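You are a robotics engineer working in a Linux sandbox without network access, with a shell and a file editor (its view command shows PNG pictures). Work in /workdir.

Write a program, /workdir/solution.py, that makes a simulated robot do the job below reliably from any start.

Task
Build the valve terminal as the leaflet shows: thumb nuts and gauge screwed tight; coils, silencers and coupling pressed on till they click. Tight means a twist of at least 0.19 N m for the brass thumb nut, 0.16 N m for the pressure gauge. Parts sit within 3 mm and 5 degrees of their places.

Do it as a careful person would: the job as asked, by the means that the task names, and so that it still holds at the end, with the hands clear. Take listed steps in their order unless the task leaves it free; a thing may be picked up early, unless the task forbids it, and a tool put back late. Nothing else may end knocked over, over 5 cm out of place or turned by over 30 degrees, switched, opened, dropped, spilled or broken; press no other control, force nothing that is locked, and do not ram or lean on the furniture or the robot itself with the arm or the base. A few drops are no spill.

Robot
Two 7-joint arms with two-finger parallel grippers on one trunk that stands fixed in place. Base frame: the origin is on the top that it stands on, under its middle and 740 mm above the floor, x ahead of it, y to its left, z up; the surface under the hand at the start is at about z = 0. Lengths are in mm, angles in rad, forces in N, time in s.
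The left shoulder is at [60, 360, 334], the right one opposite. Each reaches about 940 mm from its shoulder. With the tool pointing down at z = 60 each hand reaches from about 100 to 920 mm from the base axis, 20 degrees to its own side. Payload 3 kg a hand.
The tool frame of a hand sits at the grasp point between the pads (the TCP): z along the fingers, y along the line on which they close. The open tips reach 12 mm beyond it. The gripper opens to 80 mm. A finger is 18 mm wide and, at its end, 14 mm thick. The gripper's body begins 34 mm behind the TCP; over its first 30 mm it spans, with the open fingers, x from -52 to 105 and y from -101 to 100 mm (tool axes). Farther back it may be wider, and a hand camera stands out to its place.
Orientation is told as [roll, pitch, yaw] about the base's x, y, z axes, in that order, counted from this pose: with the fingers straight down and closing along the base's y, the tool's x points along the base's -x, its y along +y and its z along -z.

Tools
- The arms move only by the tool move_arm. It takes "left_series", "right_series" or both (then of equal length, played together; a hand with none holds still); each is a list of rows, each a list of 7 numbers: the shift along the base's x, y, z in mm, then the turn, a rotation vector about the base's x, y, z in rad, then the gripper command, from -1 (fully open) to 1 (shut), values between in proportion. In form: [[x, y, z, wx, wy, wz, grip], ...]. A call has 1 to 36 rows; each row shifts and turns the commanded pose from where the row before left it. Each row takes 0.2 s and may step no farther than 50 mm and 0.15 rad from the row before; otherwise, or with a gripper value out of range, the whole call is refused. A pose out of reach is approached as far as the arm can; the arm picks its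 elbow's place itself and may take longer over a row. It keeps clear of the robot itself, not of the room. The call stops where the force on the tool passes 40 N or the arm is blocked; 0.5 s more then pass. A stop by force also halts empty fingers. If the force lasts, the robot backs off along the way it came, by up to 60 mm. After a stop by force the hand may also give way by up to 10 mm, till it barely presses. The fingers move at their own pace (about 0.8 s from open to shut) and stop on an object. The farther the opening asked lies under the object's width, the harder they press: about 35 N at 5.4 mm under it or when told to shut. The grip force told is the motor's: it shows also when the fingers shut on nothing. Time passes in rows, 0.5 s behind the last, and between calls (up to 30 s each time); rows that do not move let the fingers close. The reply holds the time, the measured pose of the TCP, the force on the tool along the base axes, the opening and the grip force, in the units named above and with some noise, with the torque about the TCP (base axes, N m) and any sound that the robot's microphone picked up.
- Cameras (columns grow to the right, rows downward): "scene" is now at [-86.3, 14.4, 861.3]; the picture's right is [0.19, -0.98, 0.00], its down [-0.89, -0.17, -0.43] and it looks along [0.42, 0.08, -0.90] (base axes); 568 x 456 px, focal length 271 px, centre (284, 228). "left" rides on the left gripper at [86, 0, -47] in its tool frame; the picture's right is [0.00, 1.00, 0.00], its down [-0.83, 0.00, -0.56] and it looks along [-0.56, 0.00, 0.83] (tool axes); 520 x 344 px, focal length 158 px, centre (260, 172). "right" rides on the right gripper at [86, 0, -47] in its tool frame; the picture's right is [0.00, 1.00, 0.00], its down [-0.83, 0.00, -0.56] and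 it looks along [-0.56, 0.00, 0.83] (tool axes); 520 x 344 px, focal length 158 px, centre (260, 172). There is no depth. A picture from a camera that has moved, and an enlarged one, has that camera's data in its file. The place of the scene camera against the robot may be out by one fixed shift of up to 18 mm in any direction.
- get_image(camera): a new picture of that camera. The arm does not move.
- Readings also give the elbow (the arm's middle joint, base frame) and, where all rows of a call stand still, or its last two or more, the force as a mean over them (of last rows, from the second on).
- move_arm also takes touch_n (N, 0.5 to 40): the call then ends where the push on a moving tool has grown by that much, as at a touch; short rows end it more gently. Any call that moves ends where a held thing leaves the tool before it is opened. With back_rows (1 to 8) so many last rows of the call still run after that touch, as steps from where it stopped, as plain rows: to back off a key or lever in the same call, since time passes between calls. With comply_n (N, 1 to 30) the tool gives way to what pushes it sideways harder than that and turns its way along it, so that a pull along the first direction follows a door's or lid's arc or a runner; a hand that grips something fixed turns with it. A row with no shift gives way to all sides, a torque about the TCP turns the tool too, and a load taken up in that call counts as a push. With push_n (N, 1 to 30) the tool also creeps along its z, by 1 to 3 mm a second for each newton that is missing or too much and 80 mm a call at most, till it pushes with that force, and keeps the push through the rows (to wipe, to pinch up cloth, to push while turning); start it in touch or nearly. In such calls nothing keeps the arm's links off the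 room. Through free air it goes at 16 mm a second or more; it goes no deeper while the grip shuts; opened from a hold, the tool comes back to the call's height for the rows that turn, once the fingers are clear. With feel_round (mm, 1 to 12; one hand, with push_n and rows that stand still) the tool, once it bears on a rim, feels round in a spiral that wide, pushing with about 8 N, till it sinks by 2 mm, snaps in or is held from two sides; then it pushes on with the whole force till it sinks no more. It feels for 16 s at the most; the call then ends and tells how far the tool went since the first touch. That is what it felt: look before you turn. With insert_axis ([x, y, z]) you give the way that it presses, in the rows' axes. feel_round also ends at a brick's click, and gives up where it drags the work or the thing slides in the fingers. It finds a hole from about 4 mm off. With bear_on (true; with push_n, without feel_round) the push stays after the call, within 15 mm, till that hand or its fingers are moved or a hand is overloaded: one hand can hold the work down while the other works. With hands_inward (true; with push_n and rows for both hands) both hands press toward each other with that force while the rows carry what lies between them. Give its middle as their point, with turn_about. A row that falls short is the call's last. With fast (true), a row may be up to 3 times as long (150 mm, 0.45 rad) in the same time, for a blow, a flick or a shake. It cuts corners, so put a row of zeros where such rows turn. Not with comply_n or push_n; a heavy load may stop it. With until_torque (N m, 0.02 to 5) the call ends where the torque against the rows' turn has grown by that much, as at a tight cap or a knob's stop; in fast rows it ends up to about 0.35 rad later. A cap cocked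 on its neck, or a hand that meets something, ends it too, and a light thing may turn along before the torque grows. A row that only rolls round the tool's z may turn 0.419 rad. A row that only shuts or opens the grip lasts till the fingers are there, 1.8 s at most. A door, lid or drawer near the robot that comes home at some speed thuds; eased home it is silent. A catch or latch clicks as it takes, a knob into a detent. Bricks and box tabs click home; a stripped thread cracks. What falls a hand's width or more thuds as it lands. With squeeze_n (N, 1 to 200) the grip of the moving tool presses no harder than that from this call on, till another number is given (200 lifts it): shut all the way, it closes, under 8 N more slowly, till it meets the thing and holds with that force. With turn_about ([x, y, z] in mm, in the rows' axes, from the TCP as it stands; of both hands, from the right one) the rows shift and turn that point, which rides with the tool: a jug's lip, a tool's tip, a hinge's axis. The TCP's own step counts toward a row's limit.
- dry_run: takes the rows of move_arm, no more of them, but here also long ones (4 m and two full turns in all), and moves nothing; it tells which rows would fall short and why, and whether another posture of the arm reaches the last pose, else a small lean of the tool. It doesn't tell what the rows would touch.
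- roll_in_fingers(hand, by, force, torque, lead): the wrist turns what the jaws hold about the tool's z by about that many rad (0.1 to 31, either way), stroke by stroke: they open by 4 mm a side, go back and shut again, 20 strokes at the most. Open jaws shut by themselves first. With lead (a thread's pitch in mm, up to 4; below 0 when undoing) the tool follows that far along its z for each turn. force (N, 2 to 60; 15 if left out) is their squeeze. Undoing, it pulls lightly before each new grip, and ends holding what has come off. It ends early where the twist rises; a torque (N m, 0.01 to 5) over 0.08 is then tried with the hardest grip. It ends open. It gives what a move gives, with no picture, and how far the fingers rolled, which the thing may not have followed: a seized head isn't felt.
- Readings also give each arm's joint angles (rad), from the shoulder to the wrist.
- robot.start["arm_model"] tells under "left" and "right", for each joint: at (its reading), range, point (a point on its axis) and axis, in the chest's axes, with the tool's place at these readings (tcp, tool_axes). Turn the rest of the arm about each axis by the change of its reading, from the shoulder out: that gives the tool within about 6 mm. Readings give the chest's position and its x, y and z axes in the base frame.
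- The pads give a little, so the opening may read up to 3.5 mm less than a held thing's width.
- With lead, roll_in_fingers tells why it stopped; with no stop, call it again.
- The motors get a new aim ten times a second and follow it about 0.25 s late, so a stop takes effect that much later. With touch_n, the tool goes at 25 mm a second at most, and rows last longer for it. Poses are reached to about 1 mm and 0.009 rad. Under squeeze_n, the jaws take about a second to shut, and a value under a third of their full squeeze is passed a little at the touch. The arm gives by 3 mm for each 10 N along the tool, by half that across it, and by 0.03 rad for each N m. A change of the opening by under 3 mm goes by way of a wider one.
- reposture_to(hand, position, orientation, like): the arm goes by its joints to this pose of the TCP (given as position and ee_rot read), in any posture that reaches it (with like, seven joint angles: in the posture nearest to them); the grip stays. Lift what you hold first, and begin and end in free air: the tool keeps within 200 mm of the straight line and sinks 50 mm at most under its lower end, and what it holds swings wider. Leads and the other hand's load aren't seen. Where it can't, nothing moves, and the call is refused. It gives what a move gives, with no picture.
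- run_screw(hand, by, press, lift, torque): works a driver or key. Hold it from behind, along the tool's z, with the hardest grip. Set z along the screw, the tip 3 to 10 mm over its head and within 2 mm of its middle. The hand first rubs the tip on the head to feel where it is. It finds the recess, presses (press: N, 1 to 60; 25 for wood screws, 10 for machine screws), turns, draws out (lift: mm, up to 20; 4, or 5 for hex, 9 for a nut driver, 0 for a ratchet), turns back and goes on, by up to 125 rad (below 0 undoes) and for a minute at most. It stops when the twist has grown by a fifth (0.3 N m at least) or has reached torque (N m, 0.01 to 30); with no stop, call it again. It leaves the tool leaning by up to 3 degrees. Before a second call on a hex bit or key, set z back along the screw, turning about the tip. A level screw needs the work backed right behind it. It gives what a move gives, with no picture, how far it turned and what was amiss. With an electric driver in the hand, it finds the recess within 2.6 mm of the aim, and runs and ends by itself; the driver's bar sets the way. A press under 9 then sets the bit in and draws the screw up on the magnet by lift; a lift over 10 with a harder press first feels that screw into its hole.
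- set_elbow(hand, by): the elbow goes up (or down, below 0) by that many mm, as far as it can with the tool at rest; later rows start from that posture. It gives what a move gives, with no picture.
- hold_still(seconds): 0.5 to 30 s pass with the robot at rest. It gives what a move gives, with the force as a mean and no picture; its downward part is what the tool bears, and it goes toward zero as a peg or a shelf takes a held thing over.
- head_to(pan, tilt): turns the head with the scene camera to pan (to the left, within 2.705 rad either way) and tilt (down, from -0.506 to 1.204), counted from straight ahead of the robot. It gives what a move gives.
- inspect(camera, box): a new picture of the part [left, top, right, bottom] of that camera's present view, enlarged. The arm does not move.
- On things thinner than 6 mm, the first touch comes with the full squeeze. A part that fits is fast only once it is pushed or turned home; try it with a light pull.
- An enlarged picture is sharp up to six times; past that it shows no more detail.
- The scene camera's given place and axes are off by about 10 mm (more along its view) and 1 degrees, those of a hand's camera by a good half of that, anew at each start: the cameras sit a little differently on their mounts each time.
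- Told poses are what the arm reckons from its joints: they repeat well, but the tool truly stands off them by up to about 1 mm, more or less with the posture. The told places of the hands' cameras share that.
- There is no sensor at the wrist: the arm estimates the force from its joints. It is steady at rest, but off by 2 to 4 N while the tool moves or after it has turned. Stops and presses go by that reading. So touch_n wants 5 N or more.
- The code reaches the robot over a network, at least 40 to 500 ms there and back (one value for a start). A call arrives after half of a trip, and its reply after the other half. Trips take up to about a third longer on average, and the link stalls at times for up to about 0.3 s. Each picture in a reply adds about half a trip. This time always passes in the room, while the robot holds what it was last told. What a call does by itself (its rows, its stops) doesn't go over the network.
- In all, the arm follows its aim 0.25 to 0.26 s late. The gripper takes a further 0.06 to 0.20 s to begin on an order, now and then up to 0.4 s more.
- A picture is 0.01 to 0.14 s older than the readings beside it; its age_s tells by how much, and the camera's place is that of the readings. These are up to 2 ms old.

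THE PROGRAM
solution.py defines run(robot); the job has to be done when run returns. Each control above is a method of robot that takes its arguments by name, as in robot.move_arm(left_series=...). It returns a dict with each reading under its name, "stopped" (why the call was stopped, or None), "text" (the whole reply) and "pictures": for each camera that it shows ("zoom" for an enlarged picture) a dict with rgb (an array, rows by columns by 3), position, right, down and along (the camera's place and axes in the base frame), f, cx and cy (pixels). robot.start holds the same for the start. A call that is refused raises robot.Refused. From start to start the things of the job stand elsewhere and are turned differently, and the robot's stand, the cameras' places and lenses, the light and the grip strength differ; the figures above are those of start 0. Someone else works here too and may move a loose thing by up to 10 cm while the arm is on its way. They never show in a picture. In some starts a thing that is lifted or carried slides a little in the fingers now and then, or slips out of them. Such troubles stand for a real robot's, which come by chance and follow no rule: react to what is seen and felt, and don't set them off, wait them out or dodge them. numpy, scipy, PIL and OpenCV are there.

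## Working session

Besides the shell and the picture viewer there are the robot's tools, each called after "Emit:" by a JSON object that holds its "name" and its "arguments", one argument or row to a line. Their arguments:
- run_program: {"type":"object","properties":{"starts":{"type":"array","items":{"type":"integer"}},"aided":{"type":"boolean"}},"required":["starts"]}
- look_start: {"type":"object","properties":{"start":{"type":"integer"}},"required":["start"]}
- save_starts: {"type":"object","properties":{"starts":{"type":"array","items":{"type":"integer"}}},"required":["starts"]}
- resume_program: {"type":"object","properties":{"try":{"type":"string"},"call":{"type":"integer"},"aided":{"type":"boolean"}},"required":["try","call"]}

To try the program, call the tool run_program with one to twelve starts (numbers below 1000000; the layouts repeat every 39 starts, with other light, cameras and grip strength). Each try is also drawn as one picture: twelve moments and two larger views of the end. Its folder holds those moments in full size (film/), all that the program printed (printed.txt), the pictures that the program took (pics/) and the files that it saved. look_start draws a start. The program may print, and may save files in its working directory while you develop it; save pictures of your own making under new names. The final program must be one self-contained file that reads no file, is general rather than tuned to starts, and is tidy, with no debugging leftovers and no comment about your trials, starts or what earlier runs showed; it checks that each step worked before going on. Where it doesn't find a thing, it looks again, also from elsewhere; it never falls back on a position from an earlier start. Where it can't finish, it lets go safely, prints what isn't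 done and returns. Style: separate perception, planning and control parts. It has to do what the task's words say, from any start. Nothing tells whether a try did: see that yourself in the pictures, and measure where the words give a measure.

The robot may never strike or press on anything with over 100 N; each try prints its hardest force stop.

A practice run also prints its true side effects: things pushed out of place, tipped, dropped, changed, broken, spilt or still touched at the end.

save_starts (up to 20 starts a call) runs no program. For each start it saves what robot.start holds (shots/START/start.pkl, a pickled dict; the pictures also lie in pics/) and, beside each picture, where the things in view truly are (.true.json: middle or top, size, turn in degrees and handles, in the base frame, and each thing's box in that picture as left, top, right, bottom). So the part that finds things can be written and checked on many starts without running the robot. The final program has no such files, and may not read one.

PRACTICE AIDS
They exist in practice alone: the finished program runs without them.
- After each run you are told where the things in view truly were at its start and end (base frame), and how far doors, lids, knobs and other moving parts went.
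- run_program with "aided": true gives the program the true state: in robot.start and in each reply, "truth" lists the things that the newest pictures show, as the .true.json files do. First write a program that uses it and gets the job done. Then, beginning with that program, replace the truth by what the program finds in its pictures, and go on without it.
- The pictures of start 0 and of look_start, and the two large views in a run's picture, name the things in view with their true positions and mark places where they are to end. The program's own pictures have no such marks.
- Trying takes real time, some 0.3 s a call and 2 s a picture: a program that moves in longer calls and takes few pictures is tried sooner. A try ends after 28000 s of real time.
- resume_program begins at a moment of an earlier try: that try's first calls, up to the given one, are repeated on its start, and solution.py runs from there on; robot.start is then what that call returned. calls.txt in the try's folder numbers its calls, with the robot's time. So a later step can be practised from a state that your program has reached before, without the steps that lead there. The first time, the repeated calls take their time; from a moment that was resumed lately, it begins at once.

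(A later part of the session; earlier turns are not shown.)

```bash
cd /workdir && cat src/e_control.py
```

```text
# ======================================================================================================================
# Control
# ======================================================================================================================

class Mishap(Exception):
    """Something did not go as it was meant to."""


class OutOfReach(Mishap):
    """An arm cannot get to a pose, though it touches nothing."""


class Camera:
    """One of the robot's cameras. Its correction leads from the pose that it tells to its true one."""

    def __init__(self, robot, name):
        picture = robot.start["pictures"][name]
        self.robot, self.name, self.correction = robot, name, np.eye(4)
        self.focal, self.centre = picture["f"], np.array([picture["cx"], picture["cy"]])
        self.size = np.array(np.shape(picture["rgb"])[1::-1])

    def views(self, told, points, zoom, screens):
        """Pictures, enlarged about so many times or more, that together show the points."""
        local = carried(inv(told @ self.correction), points)
        pixels = np.clip(self.centre + self.focal * local[:, :2] / np.maximum(local[:, 2:], 1), 0, self.size)
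        low, span = pixels.min(0), np.ptp(pixels, axis=0)
        counts = np.maximum(np.ceil(span * zoom / self.size), 1).astype(int)
        half = self.size * np.clip(np.max((span / counts + 4) / self.size), 1 / 6, 1) / 2
        views = []
        for index in np.ndindex(*counts):
            middle = np.clip(low + (np.array(index) + 0.5) * span / counts, half, self.size - half)
            reply = self.robot.inspect(camera=self.name, box=[round(x) for x in (*(middle - half), *(middle + half))])
            views.append(View(reply["pictures"]["zoom"], self.correction, screens))
        return views


class Arm:
    """One arm with its gripper and its camera."""

    NOTCH = np.array([1, 1, 1, 0.0087, 0.0087, 0.0087])  # the finest shifts and turns that the arm makes

    def __init__(self, robot, side):
        self.robot, self.side, self.links, self.camera = robot, side, Kinematics(side), Camera(robot, side)
        self.read(robot.start)
        self.mount = inv(self.tool) @ camera_pose(robot.start["pictures"][side])
        self.aim, self.asked, self.grasp = self.tool, 80.0, None

    @property
    def load(self):
        return self.grasp.load if self.grasp else None

    def read(self, reply):
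        turn = Rotation.from_euler("xyz", reply[self.side + "_ee_rot"]).as_rotvec()
        self.tool = pose(reply[self.side + "_position"], turn) @ tool_pose((0, 0, 0), 0)
        self.joints, self.opening = np.array(reply[self.side + "_joint angles"]), reply[self.side + "_opening"]
        return reply

    def look(self, points, zoom=1.0):
        screens = [(fingers(self.opening) + HAND_BODY[:1], self.tool)]
        return self.camera.views(self.tool @ self.mount, points, zoom, screens)

    def rows(self, tools, openings=()):
        """The rows that lead through the poses, rounded as the robot does, but so that the errors don't add up."""
        totals = np.cumsum([np.concatenate(difference(a, b)) for a, b in zip([self.aim, *tools], tools)], 0)
        steps = np.diff(np.c_[totals[:, :3].round(1), totals[:, 3:].round(3)], axis=0, prepend=0)
        return np.c_[steps, 1 - np.r_[openings, [self.asked] * (len(tools) - len(openings))] / 40].tolist()

    def play(self, tools, openings=(), **options):
        """One call of move_arm. Its rows count from the aim, the pose that was last commanded."""
        reply = self.read(self.robot.move_arm(**{self.side + "_series": self.rows(tools, openings)}, **options))
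        self.aim = self.tool if reply["stopped"] or "push_n" in options else tools[-1]
        return reply

    def follow(self, tools, **options):
        """Goes through closely spaced poses in free air, where the tool stays within a notch of its aim."""
        while tools:
            tools = [each for a, b in zip([self.aim, *tools], tools) for each in between(a, b, 49, 0.147)]
            chunk, tools = tools[:36], tools[36:]
            reply = self.play(chunk, **options)
            shift, turn = difference(self.tool, chunk[-1])
            self.check(reply["stopped"])
            self.aim = moved(self.tool, *np.clip([*shift, *turn], -self.NOTCH, self.NOTCH).reshape(2, 3))
            if norm(shift) > 12 or norm(turn) > 0.06:
                raise OutOfReach(f"the {self.side} arm fell short of {chunk[-1][:3, 3].round()}")

    def check(self, stopped):
        if stopped:
            raise Mishap(f"the {self.side} arm was stopped: {stopped}")

    def move(self, *goals):
        """Goes straight through poses in free air, leaning the tool where the arm needs that."""
        tools = through(self.aim, goals, 30)
        traced = self.links.trace(self.joints, tools, self.load)
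        self.follow(traced.tools if traced else tools)

    def settle(self, goal, point=(0, 0, 0)):
        """Goes to a pose slowly, and then notch by notch till a point in the tool's frame is as near as can be.

        It stops at a touch. That also clears the reading of the force of the error that it gathers on long ways.
        """
        self.follow(between(self.aim, goal, 4), touch_n=8)
        for _ in range(3):
            miss = np.r_[carried(goal, point) - carried(self.tool, point), difference(self.tool, goal)[1]] / self.NOTCH
            steps = np.where(np.abs(miss) > 0.64, np.round(miss) + 0.15 * np.sign(miss), 0) * self.NOTCH
            if not steps.any():
                break
            self.follow([moved(self.tool, steps[:3], steps[3:])], touch_n=8)

    def rise(self, height=CLEAR_HEIGHT):
        """Goes straight up, gently at first, till it clears a height or as far as it can."""
        goal = lifted(self.aim, self.load, height)
        way = goal[2, 3] - self.aim[2, 3]
        if way > 8:
            with contextlib.suppress(OutOfReach):
                self.move(*(raised(self.aim, step) for step in (4, 15) if step < way), goal)

    def grip(self, opening):
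        """Opens or shuts the fingers. A stop by force halts them, so they are told again after one."""
        self.asked = min(opening, 80.0)
        for _ in range(3):
            if not self.play([self.aim])["stopped"]:
                break

    def holds(self):
        return self.grasp is not None and -3.5 < self.opening - self.grasp.width < 2.5

    def take(self, grasp):
        self.grip(0)
        self.grasp = grasp
        if not self.holds():
            raise Mishap(f"the fingers closed to {self.opening} mm instead of {grasp.width} mm")

    def release(self, opening):
        self.grasp = None
        self.grip(opening)

    def press(self, force, seconds, **options):
        """Presses straight down with a force, creeping on till it meets something. Tells whether it clicked."""
        standing = [self.aim] * min(int(seconds / 0.2) + 1, 36)
        text = self.play(standing, push_n=force, insert_axis=[0, 0, -1], **options)["text"]
        return any(line.startswith("heard") and ("snap" in line or "click" in line) for line in text.splitlines())

    def rolled(self, angle, sink=0.0, pace=0.41):
        count = int(abs(angle) / pace) + 1
        return [moved(self.aim, (0, 0, -sink * k / count), (0, 0, angle * k / count)) for k in range(1, count + 1)]

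    def screw(self, angle, sink):
        """Turns what the fingers hold down its thread."""
        self.check(self.play(self.rolled(-angle, sink))["stopped"])

    def meets(self, torque):
        """Whether a slow turn meets a torque at once. Over a longer turn the arm's reading wanders too much to tell."""
        before = heading_of(self.tool)
        stopped = self.play(self.rolled(-0.179, pace=0.03), until_torque=torque)["stopped"]
        if stopped and "torque" not in stopped:
            self.check(stopped)
        return bool(stopped) and wrapped(before - heading_of(self.tool)) < 0.13

    def regrip(self, goal, opening):
        """Opens the fingers, turns the tool back to a pose against the way of screwing, and shuts them."""
        self.asked = 0.0
        tools = [self.aim, *self.rolled(wrapped(heading_of(goal) - heading_of(self.aim) - 2) + 2), goal]
        self.check(self.play([*tools, goal], [opening] * len(tools))["stopped"])

    def reaches(self, tools):
        samples = [tools[k] for k in np.unique(np.linspace(0, len(tools) - 1, 36).round().astype(int))]
        try:
            return "every row is in reach" in self.robot.dry_run(**{self.side + "_series": self.rows(samples)})["text"]
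        except self.robot.Refused:
            return False

    def swing(self, goal, room, then):
        """Goes to a pose by rows, if there is a free way from the present posture. Tells whether it did."""
        ways = routes(self.links, self.joints, self.tool, goal, then, room, max(self.opening, self.asked), self.load)
        for tools, onward in itertools.islice(ways, 3):
            if self.reaches(tools + onward):
                with contextlib.suppress(OutOfReach):
                    self.follow(tools)
                    return True
                break
        return False

    def hop(self, start, end, splits=3):
        """Goes by the joints from one posture to a near one, in ever shorter hops where the robot finds no way."""
        tool = self.links.chain(end)[0] @ tool_pose((0, 0, 0), 0)
        angles = Rotation.from_matrix(tool[:3, :3]).as_euler("xyz")
        try:
            reply = self.read(self.robot.reposture_to(hand=self.side, position=tool[:3, 3].tolist(),
                                                      orientation=angles.tolist(), like=end.tolist()))
        except self.robot.Refused:
            middle = (start + end) / 2
            return splits > 0 and self.hop(start, middle, splits - 1) and self.hop(middle, end, splits - 1)
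        self.aim = self.tool
        self.check(reply["stopped"])
        return True

    def reposture(self, joints, room):
        """Goes to a posture by the joints, if there is a free way. Tells whether it did."""
        for _ in range(2):
            way = joint_route(self.links, self.joints, joints, room, self.opening, self.load)
            if not way:
                break
            if all(map(self.hop, [self.joints, *way], way)):
                return True
        return False

    def gets_to(self, goal, room, then=()):
        """Tries to go to a pose in free air, in a posture from which it gets on through the poses that come then."""
        self.rise()
        nearby = abs(self.links.polar(goal)[1] - self.links.polar(self.tool)[1]) < 1.6
        if nearby and lowest(self.tool, self.load) > CLEAR_HEIGHT - 12 and self.swing(goal, room, then):
            return True
        return any(self.reposture(joints, room) and self.swing(goal, room, then)
                   for joints in itertools.islice(self.links.arrivals(self.joints, goal, then, self.load), 4))

    def travel(self, goal, room, then):
        if not self.gets_to(goal, room, then):
            raise OutOfReach(f"the {self.side} arm finds no way to {goal[:3, 3].round()}")

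    def park(self, room):
        self.rise()
        if not self.reposture(PARKED, room):
            self.travel(self.links.chain(PARKED)[0], room, ())
```

```bash
cd /workdir && cat src/f_job.py
```

```text
# ======================================================================================================================
# The job
# ======================================================================================================================

def around(point, reach, height=0.0):
    """The corners of a box on the table round a point."""
    return np.array([*point[:2], height / 2]) + CORNERS * (reach, reach, height / 2)


class Job:
    """Works through the leaflet's steps with one arm at a time, while the other waits at the side."""

    ATTEMPTS = 30

    def __init__(self, robot):
        self.robot, self.scene = robot, Camera(robot, "scene")
        self.arms = {side: Arm(robot, side) for side in SIDES}
        self.arm = self.bench = self.planner = None
        self.aim = self.last_seen = None
        self.thread_left = [step.part.thread for step in STEPS]  # by the count of turns
        self.agenda, self.astray, self.unconfirmed, self.failures = list(agenda()), False, False, 0

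    # Getting to know the bench ----------------------------------------------------------------------------------------

    def overview(self, pan, points):
        self.robot.head_to(pan=pan, tilt=1.2)
        told = camera_pose(self.robot.get_image(camera="scene")["pictures"]["scene"])
        screens = MAST + [each for arm in self.arms.values() for each in arm.links.screens(arm.joints)]
        return self.scene.views(told, points, 4.2, screens)

    def sight_manifold(self):
        """Finds the manifold with the scene camera. Gives it, the head's pan and the views."""
        region = np.array([350, 0, 0]) + CORNERS * (270, 700, 0)
        for pan, yaws in ((0, 3), (0.5, 105), (-0.5, 105)):
            views = self.overview(pan, region)
            manifold = find_manifold(views, region.min(0), region.max(0), 0.03 * np.arange(-yaws, yaws + 1))
            if manifold and manifold.match > 0.5:
                return manifold, pan, views
        raise Mishap("the manifold was not found")

    def calibrate_hand(self, arm, manifold):
        """Finds how a hand's camera sits on its mount. Gives the manifold's pose as that arm measures it, or None."""
        room = Room([Thing(SURROUNDINGS, manifold), usual_leaflet(manifold)])
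        top = carried(manifold, MANIFOLD.solids[0].middle + CORNERS * (80, 125, 14))
        views, sightings = [], []
        for tool in calibration_poses(arm.links, manifold):
            if arm.gets_to(tool, room):
                view, = arm.look(top)
                yaws = bearing(manifold[:3, 0]) + 0.03 * np.arange(-1, 2)
                sighting = find_manifold([view], top.min(0) - 30, top.max(0) + 30, yaws)
                views.append(view)
                if sighting:
                    sightings.append((view, sighting.pose))
        arm.park(room)
        arm.camera.correction, measured = calibrate_closely(views, sightings, manifold) or (np.eye(4), None)
        return measured

    def prepare(self):
        """Parks the arms, calibrates the cameras on the manifold, and takes stock of the bench."""
        for arm in self.arms.values():
            arm.rise(308)
            arm.move(drawn_in(arm.links, arm.aim, 420))
            arm.park(Room([Thing(UNSEEN, pose())]))
        sighting, self.pan, views = self.sight_manifold()
        frames, rough = {}, raised(sighting.pose, -sighting.pose[2, 3])
        for arm in sorted(self.arms.values(), key=lambda arm: arm.links.polar(rough)[0]):
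            frame = self.calibrate_hand(arm, next(iter(frames.values()), rough))
            if frame is not None:
                frames[arm.side] = frame
        if not frames:
            raise Mishap("neither hand's camera made out the manifold")
        self.bench = Bench(frames)
        self.planner = Planner(self.bench)
        self.scene.correction = calibrate(views, [(views[0], sighting.pose)], self.bench.frame, 0.01)[0]
        views = self.overview(self.pan, self.bench.spots)
        behind = around(carried(self.bench.frame, (280, 0, 0)), 280)
        leaflet = find_leaflet(Ground(views, behind.min(0), behind.max(0)), self.bench.frame)
        self.bench.fix(leaflet or usual_leaflet(self.bench.frame))
        self.bench.take_stock(views, self.bench.spots)
        return True

    def use(self, side):
        """Makes one arm, or none, the working one, after parking the one that has worked so far."""
        if self.arm and self.arm.side != side:
            self.arm.park(self.planner.room())
        self.arm = self.arms.get(side)

    def look_over(self, point, heading=0.0):
        """Takes stock round a point with a hand's camera."""
        room, busy = self.planner.room(), self.arm and self.arm.side
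        options = [(cost + (side != busy), side, tool) for side, links in self.planner.arms.items()
                   for cost, tool in itertools.islice(lookouts(links, point * (1, 1, 0), heading, room), 2)]
        self.bench.seen |= norm(self.bench.spots[:, :2] - point[:2], axis=1) < 40
        for _, side, tool in sorted(options, key=lambda option: option[0]):
            self.use(side)
            self.arm.asked = 80.0
            if self.arm.gets_to(tool, room):
                self.bench.take_stock(self.arm.look(around(point, 200, 50), 1.9), around(point, 240))
                return

    def search(self):
        """Looks about ever more widely, pausing after each look. A part that has gone astray is looked for first."""
        if self.astray:
            self.look_over(self.last_seen, heading_of(self.arm.tool))
            self.astray = False
        yield
        if self.last_seen is not None:
            for heading in (PI / 2, -PI / 2):
                self.look_over(self.last_seen, heading)
                yield
            self.use(None)
            self.bench.seen[:] = False
            self.bench.take_stock(self.overview(self.pan, self.bench.spots), self.bench.spots)
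            yield
        for heading in (0.0, PI):
            while (spot := blind_spot(self.bench.spots[~self.bench.seen], self.bench.frame)) is not None:
                self.look_over(spot, heading)
                yield
            self.bench.seen[:] = heading > 0

    # Taking a part ----------------------------------------------------------------------------------------------------

    def choose(self, step, things):
        """A plan for one of the things that the step can use, else for one that is in the way of these."""
        busy, parts = self.arm and self.arm.side, [thing for thing in things if thing.kind in PARTS]
        wanted = [thing for thing in parts if thing.kind is step.part]
        plan = (self.planner.plan(step, list(filter(self.planner.is_urgent, parts)), busy)
                or self.planner.plan(step, wanted, busy) or self.planner.drag(wanted))
        hemmed_in = [thing for thing in self.bench.loose if thing.kind is step.part]
        for reach in (35, 110):
            plan = plan or self.planner.plan(step, [thing for thing in parts if thing.kind is not step.part
                                                    and distance(thing.points(), hemmed_in) < reach], busy)
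        if wanted and not plan:
            self.last_seen = wanted[0].middle
        return plan

    def go_above(self, plan):
        self.use(plan.side)
        self.aim, self.last_seen, self.arm.asked = plan.pick.tool, plan.thing.middle, min(plan.pick.opening, 80.0)
        self.arm.travel(lifted(self.aim, plan.grasp and plan.grasp.load), self.planner.room(), then=[self.aim])

    def approach(self, step):
        """Brings a hand over a part for the step. Gives a plan made from a close look at it, and that look."""
        for _ in self.search():
            for _ in range(4):
                plan = self.choose(step, self.bench.loose)
                if not plan:
                    break
                self.go_above(plan)
                views = self.arm.look(np.vstack([around(plan.thing.middle, 65, 30), plan.thing.points()]))
                plan.thing.match = 0.0
                found = self.bench.take_stock(views, around(plan.thing.middle, 170))
                plan = self.choose(step, [thing for thing in found if norm(thing.middle - plan.thing.middle) < 35])
                if plan and plan.side == self.arm.side:
                    if norm(difference(self.aim, plan.pick.tool)[1]) > 0.15:
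                        self.go_above(plan)
                    return plan, views
                self.planner.setbacks.append((self.arm.side, self.aim))
        raise LookupError(f"no {step.part.name} was found that the hands can take")

    def drag(self, plan):
        """Presses on a part with the fingertips and draws it over the table."""
        arm, tool = self.arm, plan.pick.tool
        arm.move(lifted(tool), raised(tool, 10))
        arm.settle(raised(tool, 4))
        arm.press(7, 1.4)
        arm.play(between(arm.aim, moved(arm.aim, plan.drag), 5), push_n=7)
        self.bench.loose.remove(plan.thing)
        self.bench.loose.append(Thing(plan.thing.kind, moved(plan.thing.pose, plan.drag)))
        arm.rise()

    def fetch(self, plan, views):
        """Takes up a part, after a last look from just above it."""
        arm, thing = self.arm, plan.thing
        hover = lifted(plan.pick.tool, height=thing.points()[:, 2].max() + 8)
        arm.move(lifted(hover), hover)
        close = arm.look(carried(thing.pose, thing.kind.middle + CORNERS * (thing.kind.size / 2 + 10)))
        latest = fit_resting(close, thing, self.bench.built())
        if latest.match < 0.4 or norm(latest.pose[:3, 3] - thing.pose[:3, 3]) > 3:
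            self.bench.loose.remove(thing)
            self.astray = latest.match < 0.7
            self.bench.loose += [] if self.astray else [latest]
            raise Mishap(f"the {thing.kind.name} does not lie as it was seen")
        change = fit_pose(views + close, latest, ON_LEVEL, self.bench.built(), reach=1.5).pose @ inv(thing.pose)
        if not thing.kind.period and thing.tilt() < 0.3:
            change = pose(carried(change, thing.middle) - thing.middle)
        arm.move(change @ hover)
        arm.settle(change @ plan.pick.tool)
        arm.take(plan.grasp._replace(load=squared(as_held(Thing(thing.kind, change @ thing.pose), arm.tool))))
        self.bench.loose.remove(thing)
        self.failures = 0
        arm.rise()

    # Putting it on ----------------------------------------------------------------------------------------------------

    def check_load(self):
        """Looks how the part sits in the fingers."""
        arm, kind = self.arm, self.arm.load.kind
        if not arm.holds():
            raise Mishap(f"the {kind.name} has left the fingers")
        corners = carried(arm.load.pose, kind.middle + CORNERS * (kind.size / 2 + 8))
        load = fit_load(arm.look(carried(arm.tool, corners)), arm.tool, arm.load)
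        if load.match > 0.3:
            arm.grasp = arm.grasp._replace(load=load)

    def carry(self, choose_place, above):
        """Carries the part to just above a place, looking at it on the way and choosing anew if it has slid."""
        arm = self.arm
        for _ in range(3):
            place, load = choose_place(), arm.load
            if place.tool is None:
                return None
            self.aim, hover = place.tool, raised(place.tool, above)
            arm.travel(lifted(hover, load), self.planner.room(), then=[hover, place.tool])
            arm.move(raised(hover, 12))
            self.check_load()
            shift, turn = difference(load.pose, arm.load.pose)
            if norm(shift) < 2 and norm(turn) < 0.05:
                place = place._replace(tool=place.tool @ load.pose @ inv(arm.load.pose))
                arm.settle(raised(place.tool, above), arm.load.pose[:3, 3])
                return place
        raise Mishap(f"the {arm.load.kind.name} keeps sliding in the fingers")

    def set_down(self):
        """Sets the part down in a free place, from which it is easier to take."""
        arm = self.arm
        place = self.carry(lambda: self.planner.resting(arm.side, arm.grasp), 5)
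        if not place:
            raise Mishap(f"there is no place to set the {arm.load.kind.name} down")
        arm.press(6, 1.2)
        thing = Thing(arm.load.kind, arm.tool @ arm.load.pose).settled()
        arm.release(place.opening)
        self.bench.loose.append(thing)
        self.planner.detours.append(thing.kind)
        self.last_seen = thing.middle
        arm.rise()

    def insert(self, step):
        """Pushes the part from just above its seat onto it, or onto the beginning of its thread."""
        arm, part = self.arm, step.part

        def short():
            return (arm.tool @ arm.load.pose)[2, 3] - step.seat[2, 3] - part.thread

        engaged = (part.entry - part.thread) / 2
        room_under_tips = carried(arm.tool, finger_corners(arm.opening))[:, 2].min() - MANIFOLD_TOP - 1.5
        if room_under_tips < short() and not part.clicks:
            arm.play(between(arm.aim, raised(arm.aim, -room_under_tips), 1.4), touch_n=6)
            if short() < engaged:
                return
        clicked, before = False, np.inf
        while not clicked and 1 < short() < before - 1:
            before, clicked = short(), arm.press(8, short() / 12 + 0.8, comply_n=3)
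        if not clicked and short() > engaged:
            clicked = arm.press(10, 1, feel_round=3)
        for force in (16, 24, 30) if part.clicks else ():
            if not clicked and short() < engaged:
                clicked = arm.press(force, 1.5, comply_n=3)
        if not clicked and short() > engaged:
            self.check_load()
        if not clicked and (part.clicks or short() > engaged):
            raise Mishap(f"the {part.name} stays {short():.1f} mm short of its seat")

    def sight_on_seat(self, step):
        """The part as the hand's camera sees it on its seat or on its thread. None if it does not show there."""
        seat, part = self.bench.seat(step, self.arm.side), step.part
        views = self.arm.look(carried(seat, part.middle + CORNERS * (part.size / 2 + 14)))
        return fit_seated(views, Thing(part, seat), [each for each in self.bench.built()
                                                     if each is not self.bench.on_seat(step)])

    def confirm(self, step):
        """Makes sure that the part is on its seat, looking from other sides if need be."""
        arm, seat = self.arm, self.bench.seat(step, self.arm.side)
        self.last_seen, self.astray = seat[:3, 3], True
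        arm.rise()
        others = lookouts(arm.links, seat[:3, 3], heading_of(arm.tool) + PI / 2, self.planner.room())
        for _, tool in [(0, arm.aim), *itertools.islice(others, 0, 4, 3)]:
            if (tool is arm.aim or arm.gets_to(tool, self.planner.room())) and self.sight_on_seat(step):
                self.bench.seated.append(Thing(step.part, raised(seat, step.part.thread)))
                self.astray = self.unconfirmed = False
                return True
        self.unconfirmed = False
        raise Mishap(f"the {step.part.name} is not seen on its seat")

    def put_on(self, step):
        """Gets a part and puts it on. Tells whether it did, or only moved a part to get at it better."""
        if self.unconfirmed:
            return self.confirm(step)
        if not (self.arm and self.arm.grasp):
            plan, views = self.approach(step)
            if not plan.grasp:
                self.drag(plan)
                return False
            self.fetch(plan, views)
        arm, part = self.arm, step.part
        place = arm.load.kind is part and self.failures < 2 and self.carry(
            lambda: self.planner.seating(arm.side, step, arm.grasp), part.entry - part.thread + 5)
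        if not place:
            self.set_down()
            return False
        self.insert(step)
        self.unconfirmed = True
        arm.release(place.opening)
        return self.confirm(step)

    # Screwing ---------------------------------------------------------------------------------------------------------

    def go_to_thread(self, step):
        """Brings open fingers to both sides of the part where it stands on its thread. Gives the way to turn it."""
        stroke, height = self.planner.stroke(step, self.arm and self.arm.side), max(self.thread_left[step.number], 0)
        if not stroke:
            raise LookupError(f"neither hand can turn the {step.part.name}")
        self.use(stroke.side)
        arm, self.aim, self.arm.asked = self.arm, stroke.tool, stroke.opening
        sweep = [moved(stroke.tool, turn=(0, 0, -angle)) for angle in np.linspace(0, stroke.angle, 4)]
        arm.travel(lifted(stroke.tool), self.planner.room(), then=sweep)
        arm.move(raised(stroke.tool, height + 16))
        arm.settle(raised(stroke.tool, height))
        return stroke

    def regrip(self, step, stroke):
        self.arm.regrip(raised(stroke.tool, max(self.thread_left[step.number], 0)), stroke.opening)
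        if abs(self.arm.opening - step.part.widths[1]) > 3.5:
            raise Mishap(f"the fingers closed to {self.arm.opening} mm on the {step.part.name}")

    def turn(self, step, angle):
        advance = angle / (2 * PI) * THREAD_PITCH
        self.arm.screw(angle, np.clip(self.thread_left[step.number], 0, advance))
        self.thread_left[step.number] -= advance

    def tighten(self, step, stroke):
        """Turns the part on till fresh grips keep meeting more than the twist asked. Tells whether they did.

        The pads slip before the thread is harmed. Shutting on the part may ease it, so a turn always comes last.
        """
        firm = 0
        for _ in range(10):
            self.regrip(step, stroke)
            met = self.arm.meets(TIGHT[step.part])
            self.turn(step, min(stroke.angle, 0.15 if met else 0.8))
            firm = firm + 1 if met else max(firm - 0.5, 0)
            if firm >= 2:
                return True
        return False

    def screw(self, step, tight):
        """Screws a part down till it nearly bears on its seat, or till it is tight if asked."""
        part, stroke = step.part, self.go_to_thread(step)
        while (way := self.thread_left[step.number] + (GIVE[part] if tight else -0.3)) > 0.01:
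            self.regrip(step, stroke)
            self.turn(step, min(stroke.angle, 2 * PI * way / THREAD_PITCH))
        firm = tight and self.tighten(step, stroke)
        self.arm.grip(stroke.opening)
        self.arm.rise()
        seen = self.sight_on_seat(step)
        height = max(seen.pose[2, 3] - step.seat[2, 3], 0) if seen else 0
        self.bench.seated[step.number] = Thing(part, raised(self.bench.seat(step, stroke.side), height))
        if height > 1.5:
            self.thread_left[step.number] = height
            raise Mishap(f"the {part.name} stays {height:.1f} mm over its seat")
        if tight and not firm:
            raise Mishap(f"the twist on the {part.name} does not rise to {TIGHT[part]} N m")
        return True

    # The whole --------------------------------------------------------------------------------------------------------

    def recover(self, mishap):
        """Backs away after a mishap, with open fingers unless they still hold their part."""
        print(f"trying again: {mishap}")
        arm = self.arm
        if not arm:
            return
        if self.aim is not None:
            self.planner.setbacks += [(arm.side, self.aim)] * (1 + isinstance(mishap, OutOfReach))
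        self.failures += 1
        if arm.grasp and not arm.holds():
            self.last_seen, self.astray = arm.tool[:3, 3], True
        if arm.asked == 0 and not arm.holds():
            arm.release(arm.opening + 8)
        arm.play(between(arm.aim, lifted(arm.aim, arm.load), 15))

    def persist(self, action, *arguments):
        """Repeats an action until it tells that it has worked."""
        for _ in range(self.ATTEMPTS):
            try:
                if action(*arguments):
                    return
            except (Mishap, self.robot.Refused) as mishap:
                self.recover(mishap)
        raise LookupError("too many attempts have failed")

    def build(self):
        self.persist(self.prepare)
        while self.agenda:
            work, step = self.agenda[0]
            self.last_seen, self.planner.detours = None, []
            if work == PUT_ON:
                self.persist(self.put_on, step)
            else:
                self.persist(self.screw, step, work == TIGHTEN)
            self.agenda.pop(0)

    def withdraw(self):
        """Sets down what the hand may still hold, and parks the arm."""
        if self.arm and self.arm.grasp:
            self.set_down()
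        self.use(None)
        return True


def run(robot):
    job = Job(robot)
    for stage in (job.build, lambda: job.persist(job.withdraw)):
        try:
            stage()
        except (Mishap, LookupError, robot.Refused) as trouble:
            print(f"giving up: {trouble}")
    for work, step in job.agenda:
        print(f"not done: {work} the {step.part.name}")
```

```bash
cd /workdir && ls && ls runs 2>/dev/null | tail -5; cat dev/g.py | head -60; cat dev/sum.sh
```

```text
build.py
dev
pics
runs
shots
solution.py
src
start0
042_start201
042_start21
042_start22
042_start23
042_start252
import sys,glob,time
_s=''.join(open(f).read().rstrip('\n')+'\n\n\n' for f in sorted(glob.glob('/workdir/src/[a-f]_*.py')))+open('/workdir/dev/foot.py').read()
open('/tmp/g_src.py','w').write(_s)
exec(compile(_s,'/tmp/g_src.py','exec'))
def state(run,n):
    global Step
    keep=Step
    if int(run[:3])<32: Step=namedtuple("Step","part seat")
    try: return _state(run,n)
    finally: Step=keep
def _state(run,n):
    j=Job.__new__(Job); j.__dict__.update(_restore(f'/workdir/runs/{run}/state_{n}.pkl',None)); return j
def dump(run,n,name): return _restore(f'/workdir/runs/{run}/d_{n}_{name}.pkl',None)
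__all__=[k for k in dict(globals()) if not k.startswith('__')]
#!/bin/bash
# sum.sh RUN : mishaps and force stops per start
for f in /workdir/runs/$1*/out.txt; do echo "--- $(basename $(dirname $f)) $(tail -1 $f | cut -c1-60) refused $(grep -c REFUSED $f)"
awk '/^==/{s=$3} /^trying again|^giving up|Error|leant on/{sub(/trying again: (the )?/,""); if (/leant on/) $0="LEANT"; print "  " NR " s" s " " substr($0,1,80)} /passed its limit/&&/^  #/{print "  " NR " s" s " FORCE STOP"}' $f | uniq -f1 | head -${2:-12}; done
```

```bash
cd /workdir && cat src/b_things.py
```

```text
# ======================================================================================================================
# The things of the job
# ======================================================================================================================

class Kind:
    """A sort of thing. Its origin is the middle of its underside, and its length lies along x.

    period: the least turn about z after which it looks the same; 0 if it is round.
    rests:  the ways in which it can lie on a level surface, as rotation vectors; the first is the usual one.
    """

    def __init__(self, name, solids, period, rests=((0, 0, 0),), spacing=5.0):
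        self.name, self.solids, self.period = name, solids, period
        self.colours = np.array([solid.colour for solid in solids] + [ANY])
        self.points = np.vstack([surface(solid, spacing) for solid in solids if solid.half.min() > 0.1])
        low, high = self.points.min(0), self.points.max(0)
        self.middle, self.size = (low + high) / 2, high - low
        self.corners = self.middle + CORNERS * self.size / 2
        turns = [pose(turn=turn) for turn in rests]
        self.rests = [raised(turn, -carried(turn, self.points)[:, 2].min()) for turn in turns]


class Part(Kind):
    """A sort of part, and how it is handled.

    widths:   its width between the pads, for each of its axes along which they may close.
    zone:     the stretch of its height on which the pads hold.
    holds:    places of the grasp point (off its middle, over its underside) in a grasp from above, the best first.
    entry:    how far above its seat it meets the pins, studs or port that it goes on.
    clicks:   whether it is pressed on till it clicks.
    thread:   how far it is screwed down; 0 if it has no thread.
    """

    def __init__(self, name, solids, period, rests, widths, zone, holds, entry, clicks=False, thread=0):
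        super().__init__(name, solids, period, ((0, 0, 0), *rests))
        self.widths, self.zone, self.holds = widths, zone, holds
        self.entry, self.clicks, self.thread = entry, clicks, thread


class Thing:
    """A thing of some kind at some pose; match tells how well it agreed with a picture, from 0 to 1."""

    def __init__(self, kind, frame, match=1.0):
        self.kind, self.pose, self.match = kind, frame, match
        self.middle = carried(frame, kind.middle)

    def points(self):
        return carried(self.pose, self.kind.points)

    def tilt(self):
        return angle_between(self.pose[:3, 2], (0, 0, 1))

    def settled(self):
        """The thing as it comes to rest on the table."""
        excess = min((self.tilt() - Thing(self.kind, rest).tilt() for rest in self.kind.rests), key=abs)
        frame = moved(self.pose, turn=excess * unit(np.cross(self.pose[:3, 2], (0, 0, 1))), about=self.middle)
        return Thing(self.kind, raised(frame, -carried(frame, self.kind.points)[:, 2].min()))


def distance(points, things):
    """The least distance between some points and some things."""
    return min((gaps(thing.kind.solids, carried(inv(thing.pose), np.atleast_2d(points))).min() for thing in things),
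               default=np.inf)


LYING, ON_LEFT, ON_RIGHT, UPSIDE_DOWN = (0, PI / 2, 0), (PI / 2, 0, 0), (-PI / 2, 0, 0), (0, PI, 0)

PLATE = Part("seal plate",
             [box((-28, 28), (-12, 12), (0, 4), GREEN)]
             + [disc(radius, 4, ANY, (x, 0)) for x, radius in ((-17, 4), (-8, 2.5), (0, 2.5), (8, 2.5), (17, 4))],
             PI, (), widths={0: 56, 1: 24}, zone=(0, 4), holds=((0, 9.5), (0, 13.2)), entry=12)
VALVE = Part("solenoid valve",
             [box((-28, 28), (-12, 12), (0, 28)), box((-28.03, -27.97), (-9, 9), (5, 23), DARK)]
             + [box((-23, 23), (y - 0.03, y + 0.03), (6.7, 22.5), BLUE) for y in (-12, 12)]
             + [box((-14, 14), (y - 0.06, y + 0.06), (9.6, 19.5), ANY) for y in (-12, 12)]
             + bevelled(4.3, (28, 51), YELLOW, 1.3, (14, 0)),
             2 * PI, (ON_LEFT, ON_RIGHT), widths={0: 56, 1: 24}, zone=(0, 28), holds=((0, 22), (0, 30)), entry=8)
BLOCK = Part("blanking block",
             [box((-28, 28), (-12, 12), (0, 28), RED)] + [disc(4, 0, ANY, (x, 0)) for x in (-17, 17)],
             PI, (ON_LEFT, UPSIDE_DOWN), widths={0: 56, 1: 24}, zone=(0, 28), holds=((0, 22), (0, 30)), entry=8)
BAR = Part("clamp bar",
           [box((-120, 120), (-8, 8), (0, 8), BLUE)] + [disc(4, 8, ANY, (x, 0)) for x in (-108, 108)],
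           PI, (), widths={1: 16}, zone=(0, 8), holds=[(x, 13.5) for x in (28, 60, -28, 95, -60, -95)], entry=20)
NUT = Part("thumb nut",
           [cylinder(7, (0, 5), YELLOW), *bevelled(12.35, (5, 15), YELLOW, 0.6), disc(3.2, 15, ANY), disc(3.2, 0, ANY)],
           0, (UPSIDE_DOWN, LYING), widths={1: 24.5}, zone=(5, 15), holds=((0, 15.5),), entry=12, thread=6)
COIL = Part("valve coil",
            bevelled(12.3, (0, 22), DARK, 0.8) + bevelled(8, (22, 26.3), YELLOW, 0.7),
            0, (LYING, UPSIDE_DOWN), widths={1: 24.6}, zone=(0, 22), holds=((0, 18), (0, 23)), entry=23, clicks=True)
GAUGE = Part("pressure gauge",
             [cylinder(4.7, (0, 18), YELLOW), *bevelled(18, (18, 33), DARK, 1), disc(16, 33, PALE)],
             0, ((0, 0.93, 0), LYING, UPSIDE_DOWN), widths={1: 36}, zone=(18, 33), holds=((0, 36),), entry=7, thread=3)
COUPLING = Part("hose coupling",
                [cylinder(4.7, (0, 12)), cylinder(8.5, (12, 28), DARK), cylinder(7, (28, 31.5), BLUE),
                 cylinder(8.5, (31.5, 34), BLUE), disc(4, 34, ANY)],
                0, (LYING, UPSIDE_DOWN), widths={1: 17}, zone=(12, 34), holds=((0, 28), (0, 33)), entry=12, clicks=True)
SILENCER = Part("silencer",
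                [cylinder(4.7, (0, 12), DARK), cylinder(9, (12, 17), DARK), *bevelled(8, (17, 45), PALE, 1)],
                0, (LYING,), widths={1: 16}, zone=(21, 45), holds=((0, 41),), entry=12, clicks=True)
PARTS = (PLATE, VALVE, BLOCK, BAR, NUT, COIL, GAUGE, COUPLING, SILENCER)
# The parts that look much the same upside down, each with a model whose edges all show only then.
UNDERSIDES = {NUT: Kind("hub of a nut", NUT.solids[:1], 0), BLOCK: BLOCK}

WORK_AREA = box((-400, 380), (-560, 555), (0, 60))  # in the manifold's frame
STATIONS, STUDS, PORTS, MANIFOLD_TOP, RAIL_TOP = (66, 22, -22, -66), (108, -108), (90, 30, -30, -90), 28, 10
MANIFOLD = Kind("manifold",
                [box((-92, 36), (-124, 124), (0, 28))]
                + [box((x - 9, x + 9), (-140, 140), (0, 5)) for x in (-78, 20)]
                + [cylinder(3, (28, 40), at=(x, y)) for x in (-17, 17) for y in STATIONS]
                + [cylinder(3, (28, 80), at=(-16, y)) for y in STUDS]
                + [disc(3, 28, DARK, (x, y)) for x in (-8, 0, 8) for y in STATIONS]
                + [disc(6, 28, ANY, (-68, y)) for y in PORTS], 2 * PI, spacing=7)

# Things that are not part of the terminal: they are told from the parts and kept clear of.
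HOLDER = Kind("holder", [box((-100, 100), (-18, 18), (0, 15), DARK)], PI, spacing=7)
CAP = Kind("cylinder cap", [cylinder(20, (0, 14), BLUE), disc(5, 14, ANY)], 0)
RAIL = Kind("rail under a plate", [box((-14, 14), (-38, 38), (0, RAIL_TOP))], PI)
SURROUNDINGS = Kind("wall and boards of the neighbouring benches",
                    [box((420, 421), (-900, 900), (0, 600)), box((170, 420), (545, 1100), (0, 275)),
                     box((170, 420), (-1200, -650), (0, 275))], 2 * PI, spacing=20)
UNSEEN = Kind("whatever may stand on the benches", [box((250, 900), (-1200, 1200), (0, 280))], 2 * PI, spacing=20)
CLUTTER = Kind("unknown thing", [cylinder(9, (0, 25), ANY)], 0)
LEAFLET = Kind("leaflet",
               [box((0, 297), (-212, 212), (-25, 0), ANY), box((50, 59.5), (-154.5, -51.5), (-0.03, 0.03), BLUE)]
               + [box(xs, ys, (-0.03, 0.03), RED) for xs, ys in (((59.5, 78.5), (-121.5, -108.5)),
                                                                 ((66, 73), (79, 89)), ((51, 60), (83, 95)))]
               + [disc(6.7, 0, YELLOW, (54.5, y)) for y in (-45, -161)]
               + [disc(4.6, 0, YELLOW, at) for at in ((60, 55), (81.5, 141), (70.5, -68), (70.5, -91), (70.5, -138.5))],
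               2 * PI, ((0, -1.082, 0),), spacing=14)

# The leaflet's steps in their order: each part and its seat in the manifold's frame.
Step = namedtuple("Step", "number part seat")
STEPS = [Step(number, *step) for number, step in enumerate(
    [(PLATE, pose((0, y, 28))) for y in STATIONS]
    + [(part, pose((0, y, 32))) for part, y in zip((VALVE, VALVE, BLOCK, VALVE), STATIONS)]
    + [(BAR, pose((-16, 0, 60), (0, 0, PI / 2)))]
    + [(NUT, pose((-16, y, 68))) for y in STUDS]
    + [(COIL, pose((14, STATIONS[k], 60))) for k in (0, 1, 3)]
    + [(GAUGE, pose((-68, PORTS[2], 21))), (COUPLING, pose((-68, PORTS[1], 16)))]
    + [(SILENCER, pose((-68, PORTS[k], 16))) for k in (0, 3)])]
TIGHT = {NUT: 0.19, GAUGE: 0.16}
GIVE = {NUT: 0.5, GAUGE: 0.06}  # how far a part may have to be screwed on after it has met its seat
THREAD_PITCH = 1.0

# The gripper in its tool frame.
TIP = 12.0
HAND_BODY = [box((-23, 23), (-101, 101), (-100, -34)), box((-52, 0), (-16, 16), (-100, -45)),
             box((0, 105), (-17, 17), (-90, -62)), box((68, 98), (-17, 17), (-70, -43)),
             cylinder(48, (-260, -100))]
HAND_POINTS = np.vstack([surface(solid, 25) for solid in HAND_BODY])


def fingers(opening):
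    inner = opening / 2
    return [box((-width, width), (side * inner, side * (inner + thickness)), zs)
            for side in (-1, 1) for width, thickness, zs in ((9, 14, (-8, TIP)), (10, 20, (-20, -8)),
                                                             (11, 27, (-36, -20)))]


def finger_corners(opening):
    return np.vstack([solid.middle + CORNERS * solid.half for solid in fingers(opening)])


OPEN_FINGERS = finger_corners(80)
GRIPPER_POINTS = np.vstack([surface(solid, 35) for solid in HAND_BODY[:-1]] + [finger_corners(40)[1::2]])
```

```bash
cd /workdir && export OMP_NUM_THREADS=1 OPENBLAS_NUM_THREADS=1; grep -n "leant" runs/042_start172/out.txt | cut -c1-400; grep -n "^  #31[5-9] \|^  #32[0-3] " runs/042_start172/out.txt | cut -c1-330; ls runs/042_start172 | grep state_ | tr '\n' ' '; sed -n 1,200p dev/foot.py | head -120
```

```text
422:  #320 t501  {right: 13, touch_n: 8} [564.4, -465.4, 21.3] [0.007, 0.004, 0.004] F [-0.8, -0.4, 0.4] T 0.12 o 73.7 q [-2.4, -0.8, 2.3, 2.2, 1.1, 0.6, -0.9] the right forearm leant on something, up to 5 N
413:  #315 t494  {right: 19} [564.7, -464.4, 123.4] [0.003, 0.009, 0.007] F [1.4, 1.8, -2.8] T -0.09 o 73.7 q [-2.3, -0.5, 2.2, 2.3, 0.7, 0.7, -0.7]
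414:  #316 inspect right [172, 90, 358, 212]
417:  #317 t497  {right: 3} [563.9, -465.6, 69.7] [0.004, 0.005, 0.004] F [2.4, 1.8, -3.6] T -0.05 o 73.7 q 
418:  #318 inspect right [186, 151, 356, 264]
421:  #319 t498  {right: 1} [563.8, -465.3, 69.9] [0.004, 0.003, 0.004] F [2.2, 1.5, -3.4] T -0.11 o 73.7 q 
422:  #320 t501  {right: 13, touch_n: 8} [564.4, -465.4, 21.3] [0.007, 0.004, 0.004] F [-0.8, -0.4, 0.4] T 0.12 o 73.7 q [-2.4, -0.8, 2.3, 2.2, 1.1, 0.6, -0.9] the right forearm leant on something, up to 5 N
423:  #321 t502  {right: 1, touch_n: 8} [564.2, -465.3, 22.0] [-0.002, 0.014, 0.003] F [0.1, -1.0, -0.8] T -0.1 o 73.7 q 
424:  #322 t503  {right: 1, touch_n: 8} [564.2, -465.3, 21.1] [-0.004, 0.005, 0.004] F [0.3, 0.3, 0.1] T 0.14 o 73.7 q 
425:  #323 t504  {right: 1, touch_n: 8} [564.2, -465.3, 21.0] [-0.004, 0.005, 0.004] F [0.1, -0.1, -0.2] T -0.02 o 73.7 q 
state_114.pkl state_135.pkl state_181.pkl state_199.pkl state_240.pkl state_289.pkl state_335.pkl state_365.pkl state_389.pkl state_414.pkl state_437.pkl state_511.pkl state_528.pkl state_544.pkl state_563.pkl state_592.pkl state_625.pkl state_659.pkl state_685.pkl state_70.pkl state_705.pkl state_729.pkl state_759.pkl state_95.pkl 
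# ---- dev footer ----
import sys as _sys, time as _time, pickle as _pickle, traceback as _tb, os as _os
np.set_printoptions(precision=3, suppress=True, linewidth=200)
def _d(t):
    if t is None: return 'None'
    return f'{t.kind.name.split()[-1]}({t.pose[0,3]:.1f},{t.pose[1,3]:.1f},{t.pose[2,3]:.1f} y{np.degrees(bearing(t.pose[:3,0])):.1f} t{np.degrees(t.tilt()):.1f} m{t.match:.2f})'
def _t(T):
    return 'None' if T is None else f'[{T[0,3]:.1f},{T[1,3]:.1f},{T[2,3]:.1f} h{np.degrees(wrapped(heading_of(T))):.0f} l{-np.degrees(np.arctan2(T[2,0],-T[2,2])):.0f}]'
class _Proxy:
    def __init__(s, r, n=0): s._r, s.n, s.start, s.Refused, s.t, s.truth = r, n, r.start, r.Refused, 0, None
    limit, h = 1e9, 'right'
    def __getattr__(s, name):
        if name.startswith('_'): raise AttributeError(name)
        f = getattr(s._r, name)
        def g(**k):
            s.n += 1
            opts = {a: (len(b) if a.endswith('series') else np.round(b, 2).tolist() if isinstance(b, (list, float)) else b) for a, b in k.items() if a != 'insert_axis'}
            try: r = f(**k)
            except s.Refused as e:
                print(f'  #{s.n} {name} {opts} REFUSED {e}', flush=True); s.n -= 1; raise
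            s.t = r.get('time_s', s.t)
            if s.t > s.limit: raise SystemError('dev limit')
            if r.get('truth'): s.truth = r['truth']
            h = s.h = k.get('hand') or ('left' if 'left_series' in k else 'right' if 'right_series' in k else s.h)
            if name == 'dry_run': print(f'  #{s.n} dry', 'ok' if 'every row' in r['text'] else r['text'][:330].replace('\n', ' '), flush=True)
            elif h + '_position' in r and name != 'head_to':
                extra = [l for l in r['text'].split('\n') if not l.startswith(('left_', 'right_', 'chest', 'head pan', 'time_s', 'left joints', 'right joints', 'stops so'))]
                print(f'  #{s.n} t{s.t:.0f}', '' if name == 'move_arm' else name, str(opts).replace("'", '').replace('_series', ''), r[h + '_position'], r[h + '_ee_rot'], 'F', r[h + '_force'], 'T', r[h + '_wrist_torque'][2], 'o', r[h + '_opening'], 'q', np.round(r[h + '_joint angles'], 1).tolist() if name != 'move_arm' or len(k[h + '_series']) > 8 else '', *extra, flush=True)
            else: print(f'  #{s.n} {name}', *opts.values(), flush=True)
            return r
        return g
def _wrap(owner, name, show):
    f = owner[name] if isinstance(owner, dict) else getattr(owner, name)
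    def g(*a, **k):
        t = _time.process_time(); r = f(*a, **k); t = _time.process_time() - t
        if not (name in ('plan', 'drag') and not a[-2 if name == 'plan' else -1]): print(f'{name}:', show(r, *a), f'cpu{t:.1f}' if t > .5 else '', flush=True); return r
    owner.__setitem__(name, g) if isinstance(owner, dict) else setattr(owner, name, g)
_wrap(Bench, 'take_stock', lambda r, *a: _dump('stock', *a) + ' '.join(_d(t) for t in r))
_wrap(Planner, 'plan', lambda r, s, step, things, *a: f'{step.part.name} of {len(things)}: ' + (f'{r.side} cost {r.cost:.1f} {_d(r.thing)} {_t(r.pick.tool)} w{r.grasp.width} o{r.pick.opening} c{r.pick.cost:.1f}' if r else 'None'))
def _true(kind, p):
    T = [t for t in (_R[0].truth or []) if 'centre' in t and kind.name.split()[-1] in t['name']]
    if not T: return ''
    t = min(T, key=lambda t: norm(np.array(t['centre']) - p))
    return f"TRUE-est {np.round(np.array(t['centre']) - p, 1)} y{t['yaw']} t{t['tilt']}"
_wrap(globals(), 'fit_load', lambda r, v, t, l: _dump('load', v, t, l) + f'{_d(l)} -> {_d(r)} ' + _true(l.kind, carried(t, r.middle)))
_wrap(globals(), 'calibrate', lambda r, v, *a: f'{np.r_[difference(np.eye(4), r[0])]} {r[1][:2,3]} {bearing(r[1][:3,0]):.4f} agree {r[2]:.2f}/{len(v)}')
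_wrap(globals(), 'find_manifold', lambda r, *a: _d(r))
_wrap(globals(), 'find_leaflet', lambda r, *a: _d(r))
_wrap(globals(), 'fit_seated', lambda r, v, t, o: _dump('seated', v, t, o) + f'{_d(t)} -> {_d(r)} ' + _true(t.kind, t.middle))
_wrap(globals(), 'fit_resting', lambda r, v, t, o: _dump('resting', v, t, o) + f'{_d(t)} -> {_d(r)} ' + _true(t.kind, r.middle))
_wrap(Planner, 'drag', lambda r, *a: f'{r.side} {_t(r.pick.tool)} {r.drag}' if r else 'None')
_wrap(Planner, 'stroke', lambda r, *a: f'{r.side} {_t(r.tool)} o{r.opening} a{r.angle:.1f} c{r.cost:.1f}' if r else 'None')
_fit = fit_pose
def fit_pose(*a, **k):
    r = _fit(*a, **k); who = _sys._getframe(1).f_code.co_name
    if who not in ('best_fit', '<listcomp>', 'fit_load', 'fit_seated', 'fit_resting'): print(f'fit[{who}]: {_d(a[1])} -> {_d(r)}', _dump(who, a, k, r), _true(r.kind, r.middle), flush=True)
    return r
class _Pickler(_pickle.Pickler):
    def persistent_id(s, o):
        if isinstance(o, _Proxy): return 'robot'
        if isinstance(o, (Kind, type)):
            for n, v in globals().items():
                if v is o: return n
    def reducer_override(s, o):
        return (View, o._args) if isinstance(o, View) else NotImplemented
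_vi = View.__init__
def _v(s, *a): _vi(s, *a); s._args = a
View.__init__ = _v
_R, LIMIT = [None], 520
def _dump(name, *a):
    if not _R[0]: return ''
    with open(f'd_{_R[0].n}_{name}.pkl', 'wb') as f: _Pickler(f).dump(a)
    return ''
def _restore(path, robot):
    class U(_pickle.Unpickler):
        def persistent_load(s, n): return robot if n == 'robot' else globals()[n]
    return U(open(path, 'rb')).load()
_persist = Job.persist
def _p(s, action, *a):
    if not s.bench or action.__name__ == '<lambda>': return _persist(s, action, *a)
    print(f'== {action.__name__} {len(s.bench.seated)} {a[0].part.name if a and isinstance(a[0], Step) else ""} call {s.robot.n} t{s.robot.t:.0f}', flush=True)
    with open(f'state_{s.robot.n}.pkl', 'wb') as f: _Pickler(f).dump(s.__dict__)
    s.robot.limit = s.robot.t + LIMIT if s.robot.t else 1e9
    return _persist(s, action, *a)
Job.persist = _p
_run = run
def run(robot):
    out = _sys.stdout; _sys.stdout = open('out.txt', 'w'); t = _time.time()
    robot = _R[0] = _Proxy(robot, RESUME[1] if RESUME else 0); robot.t = robot.start.get('time_s', 0)
    if RESUME:
        def init(s, r):
            s.__dict__.update(_restore(f'/workdir/runs/{RESUME[0]}/state_{RESUME[1]}.pkl', r))
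        Job.__init__, Job.prepare = init, lambda s: True
    try: (globals().get('experiment') or _run)(robot)
    except Exception: print(_tb.format_exc()); print(_tb.format_exc()[-600:], file=out)
    print(f'END t{robot.t:.0f} real {_time.time() - t:.0f} cpu {_time.process_time():.0f}', flush=True)
    _sys.stdout = out
```

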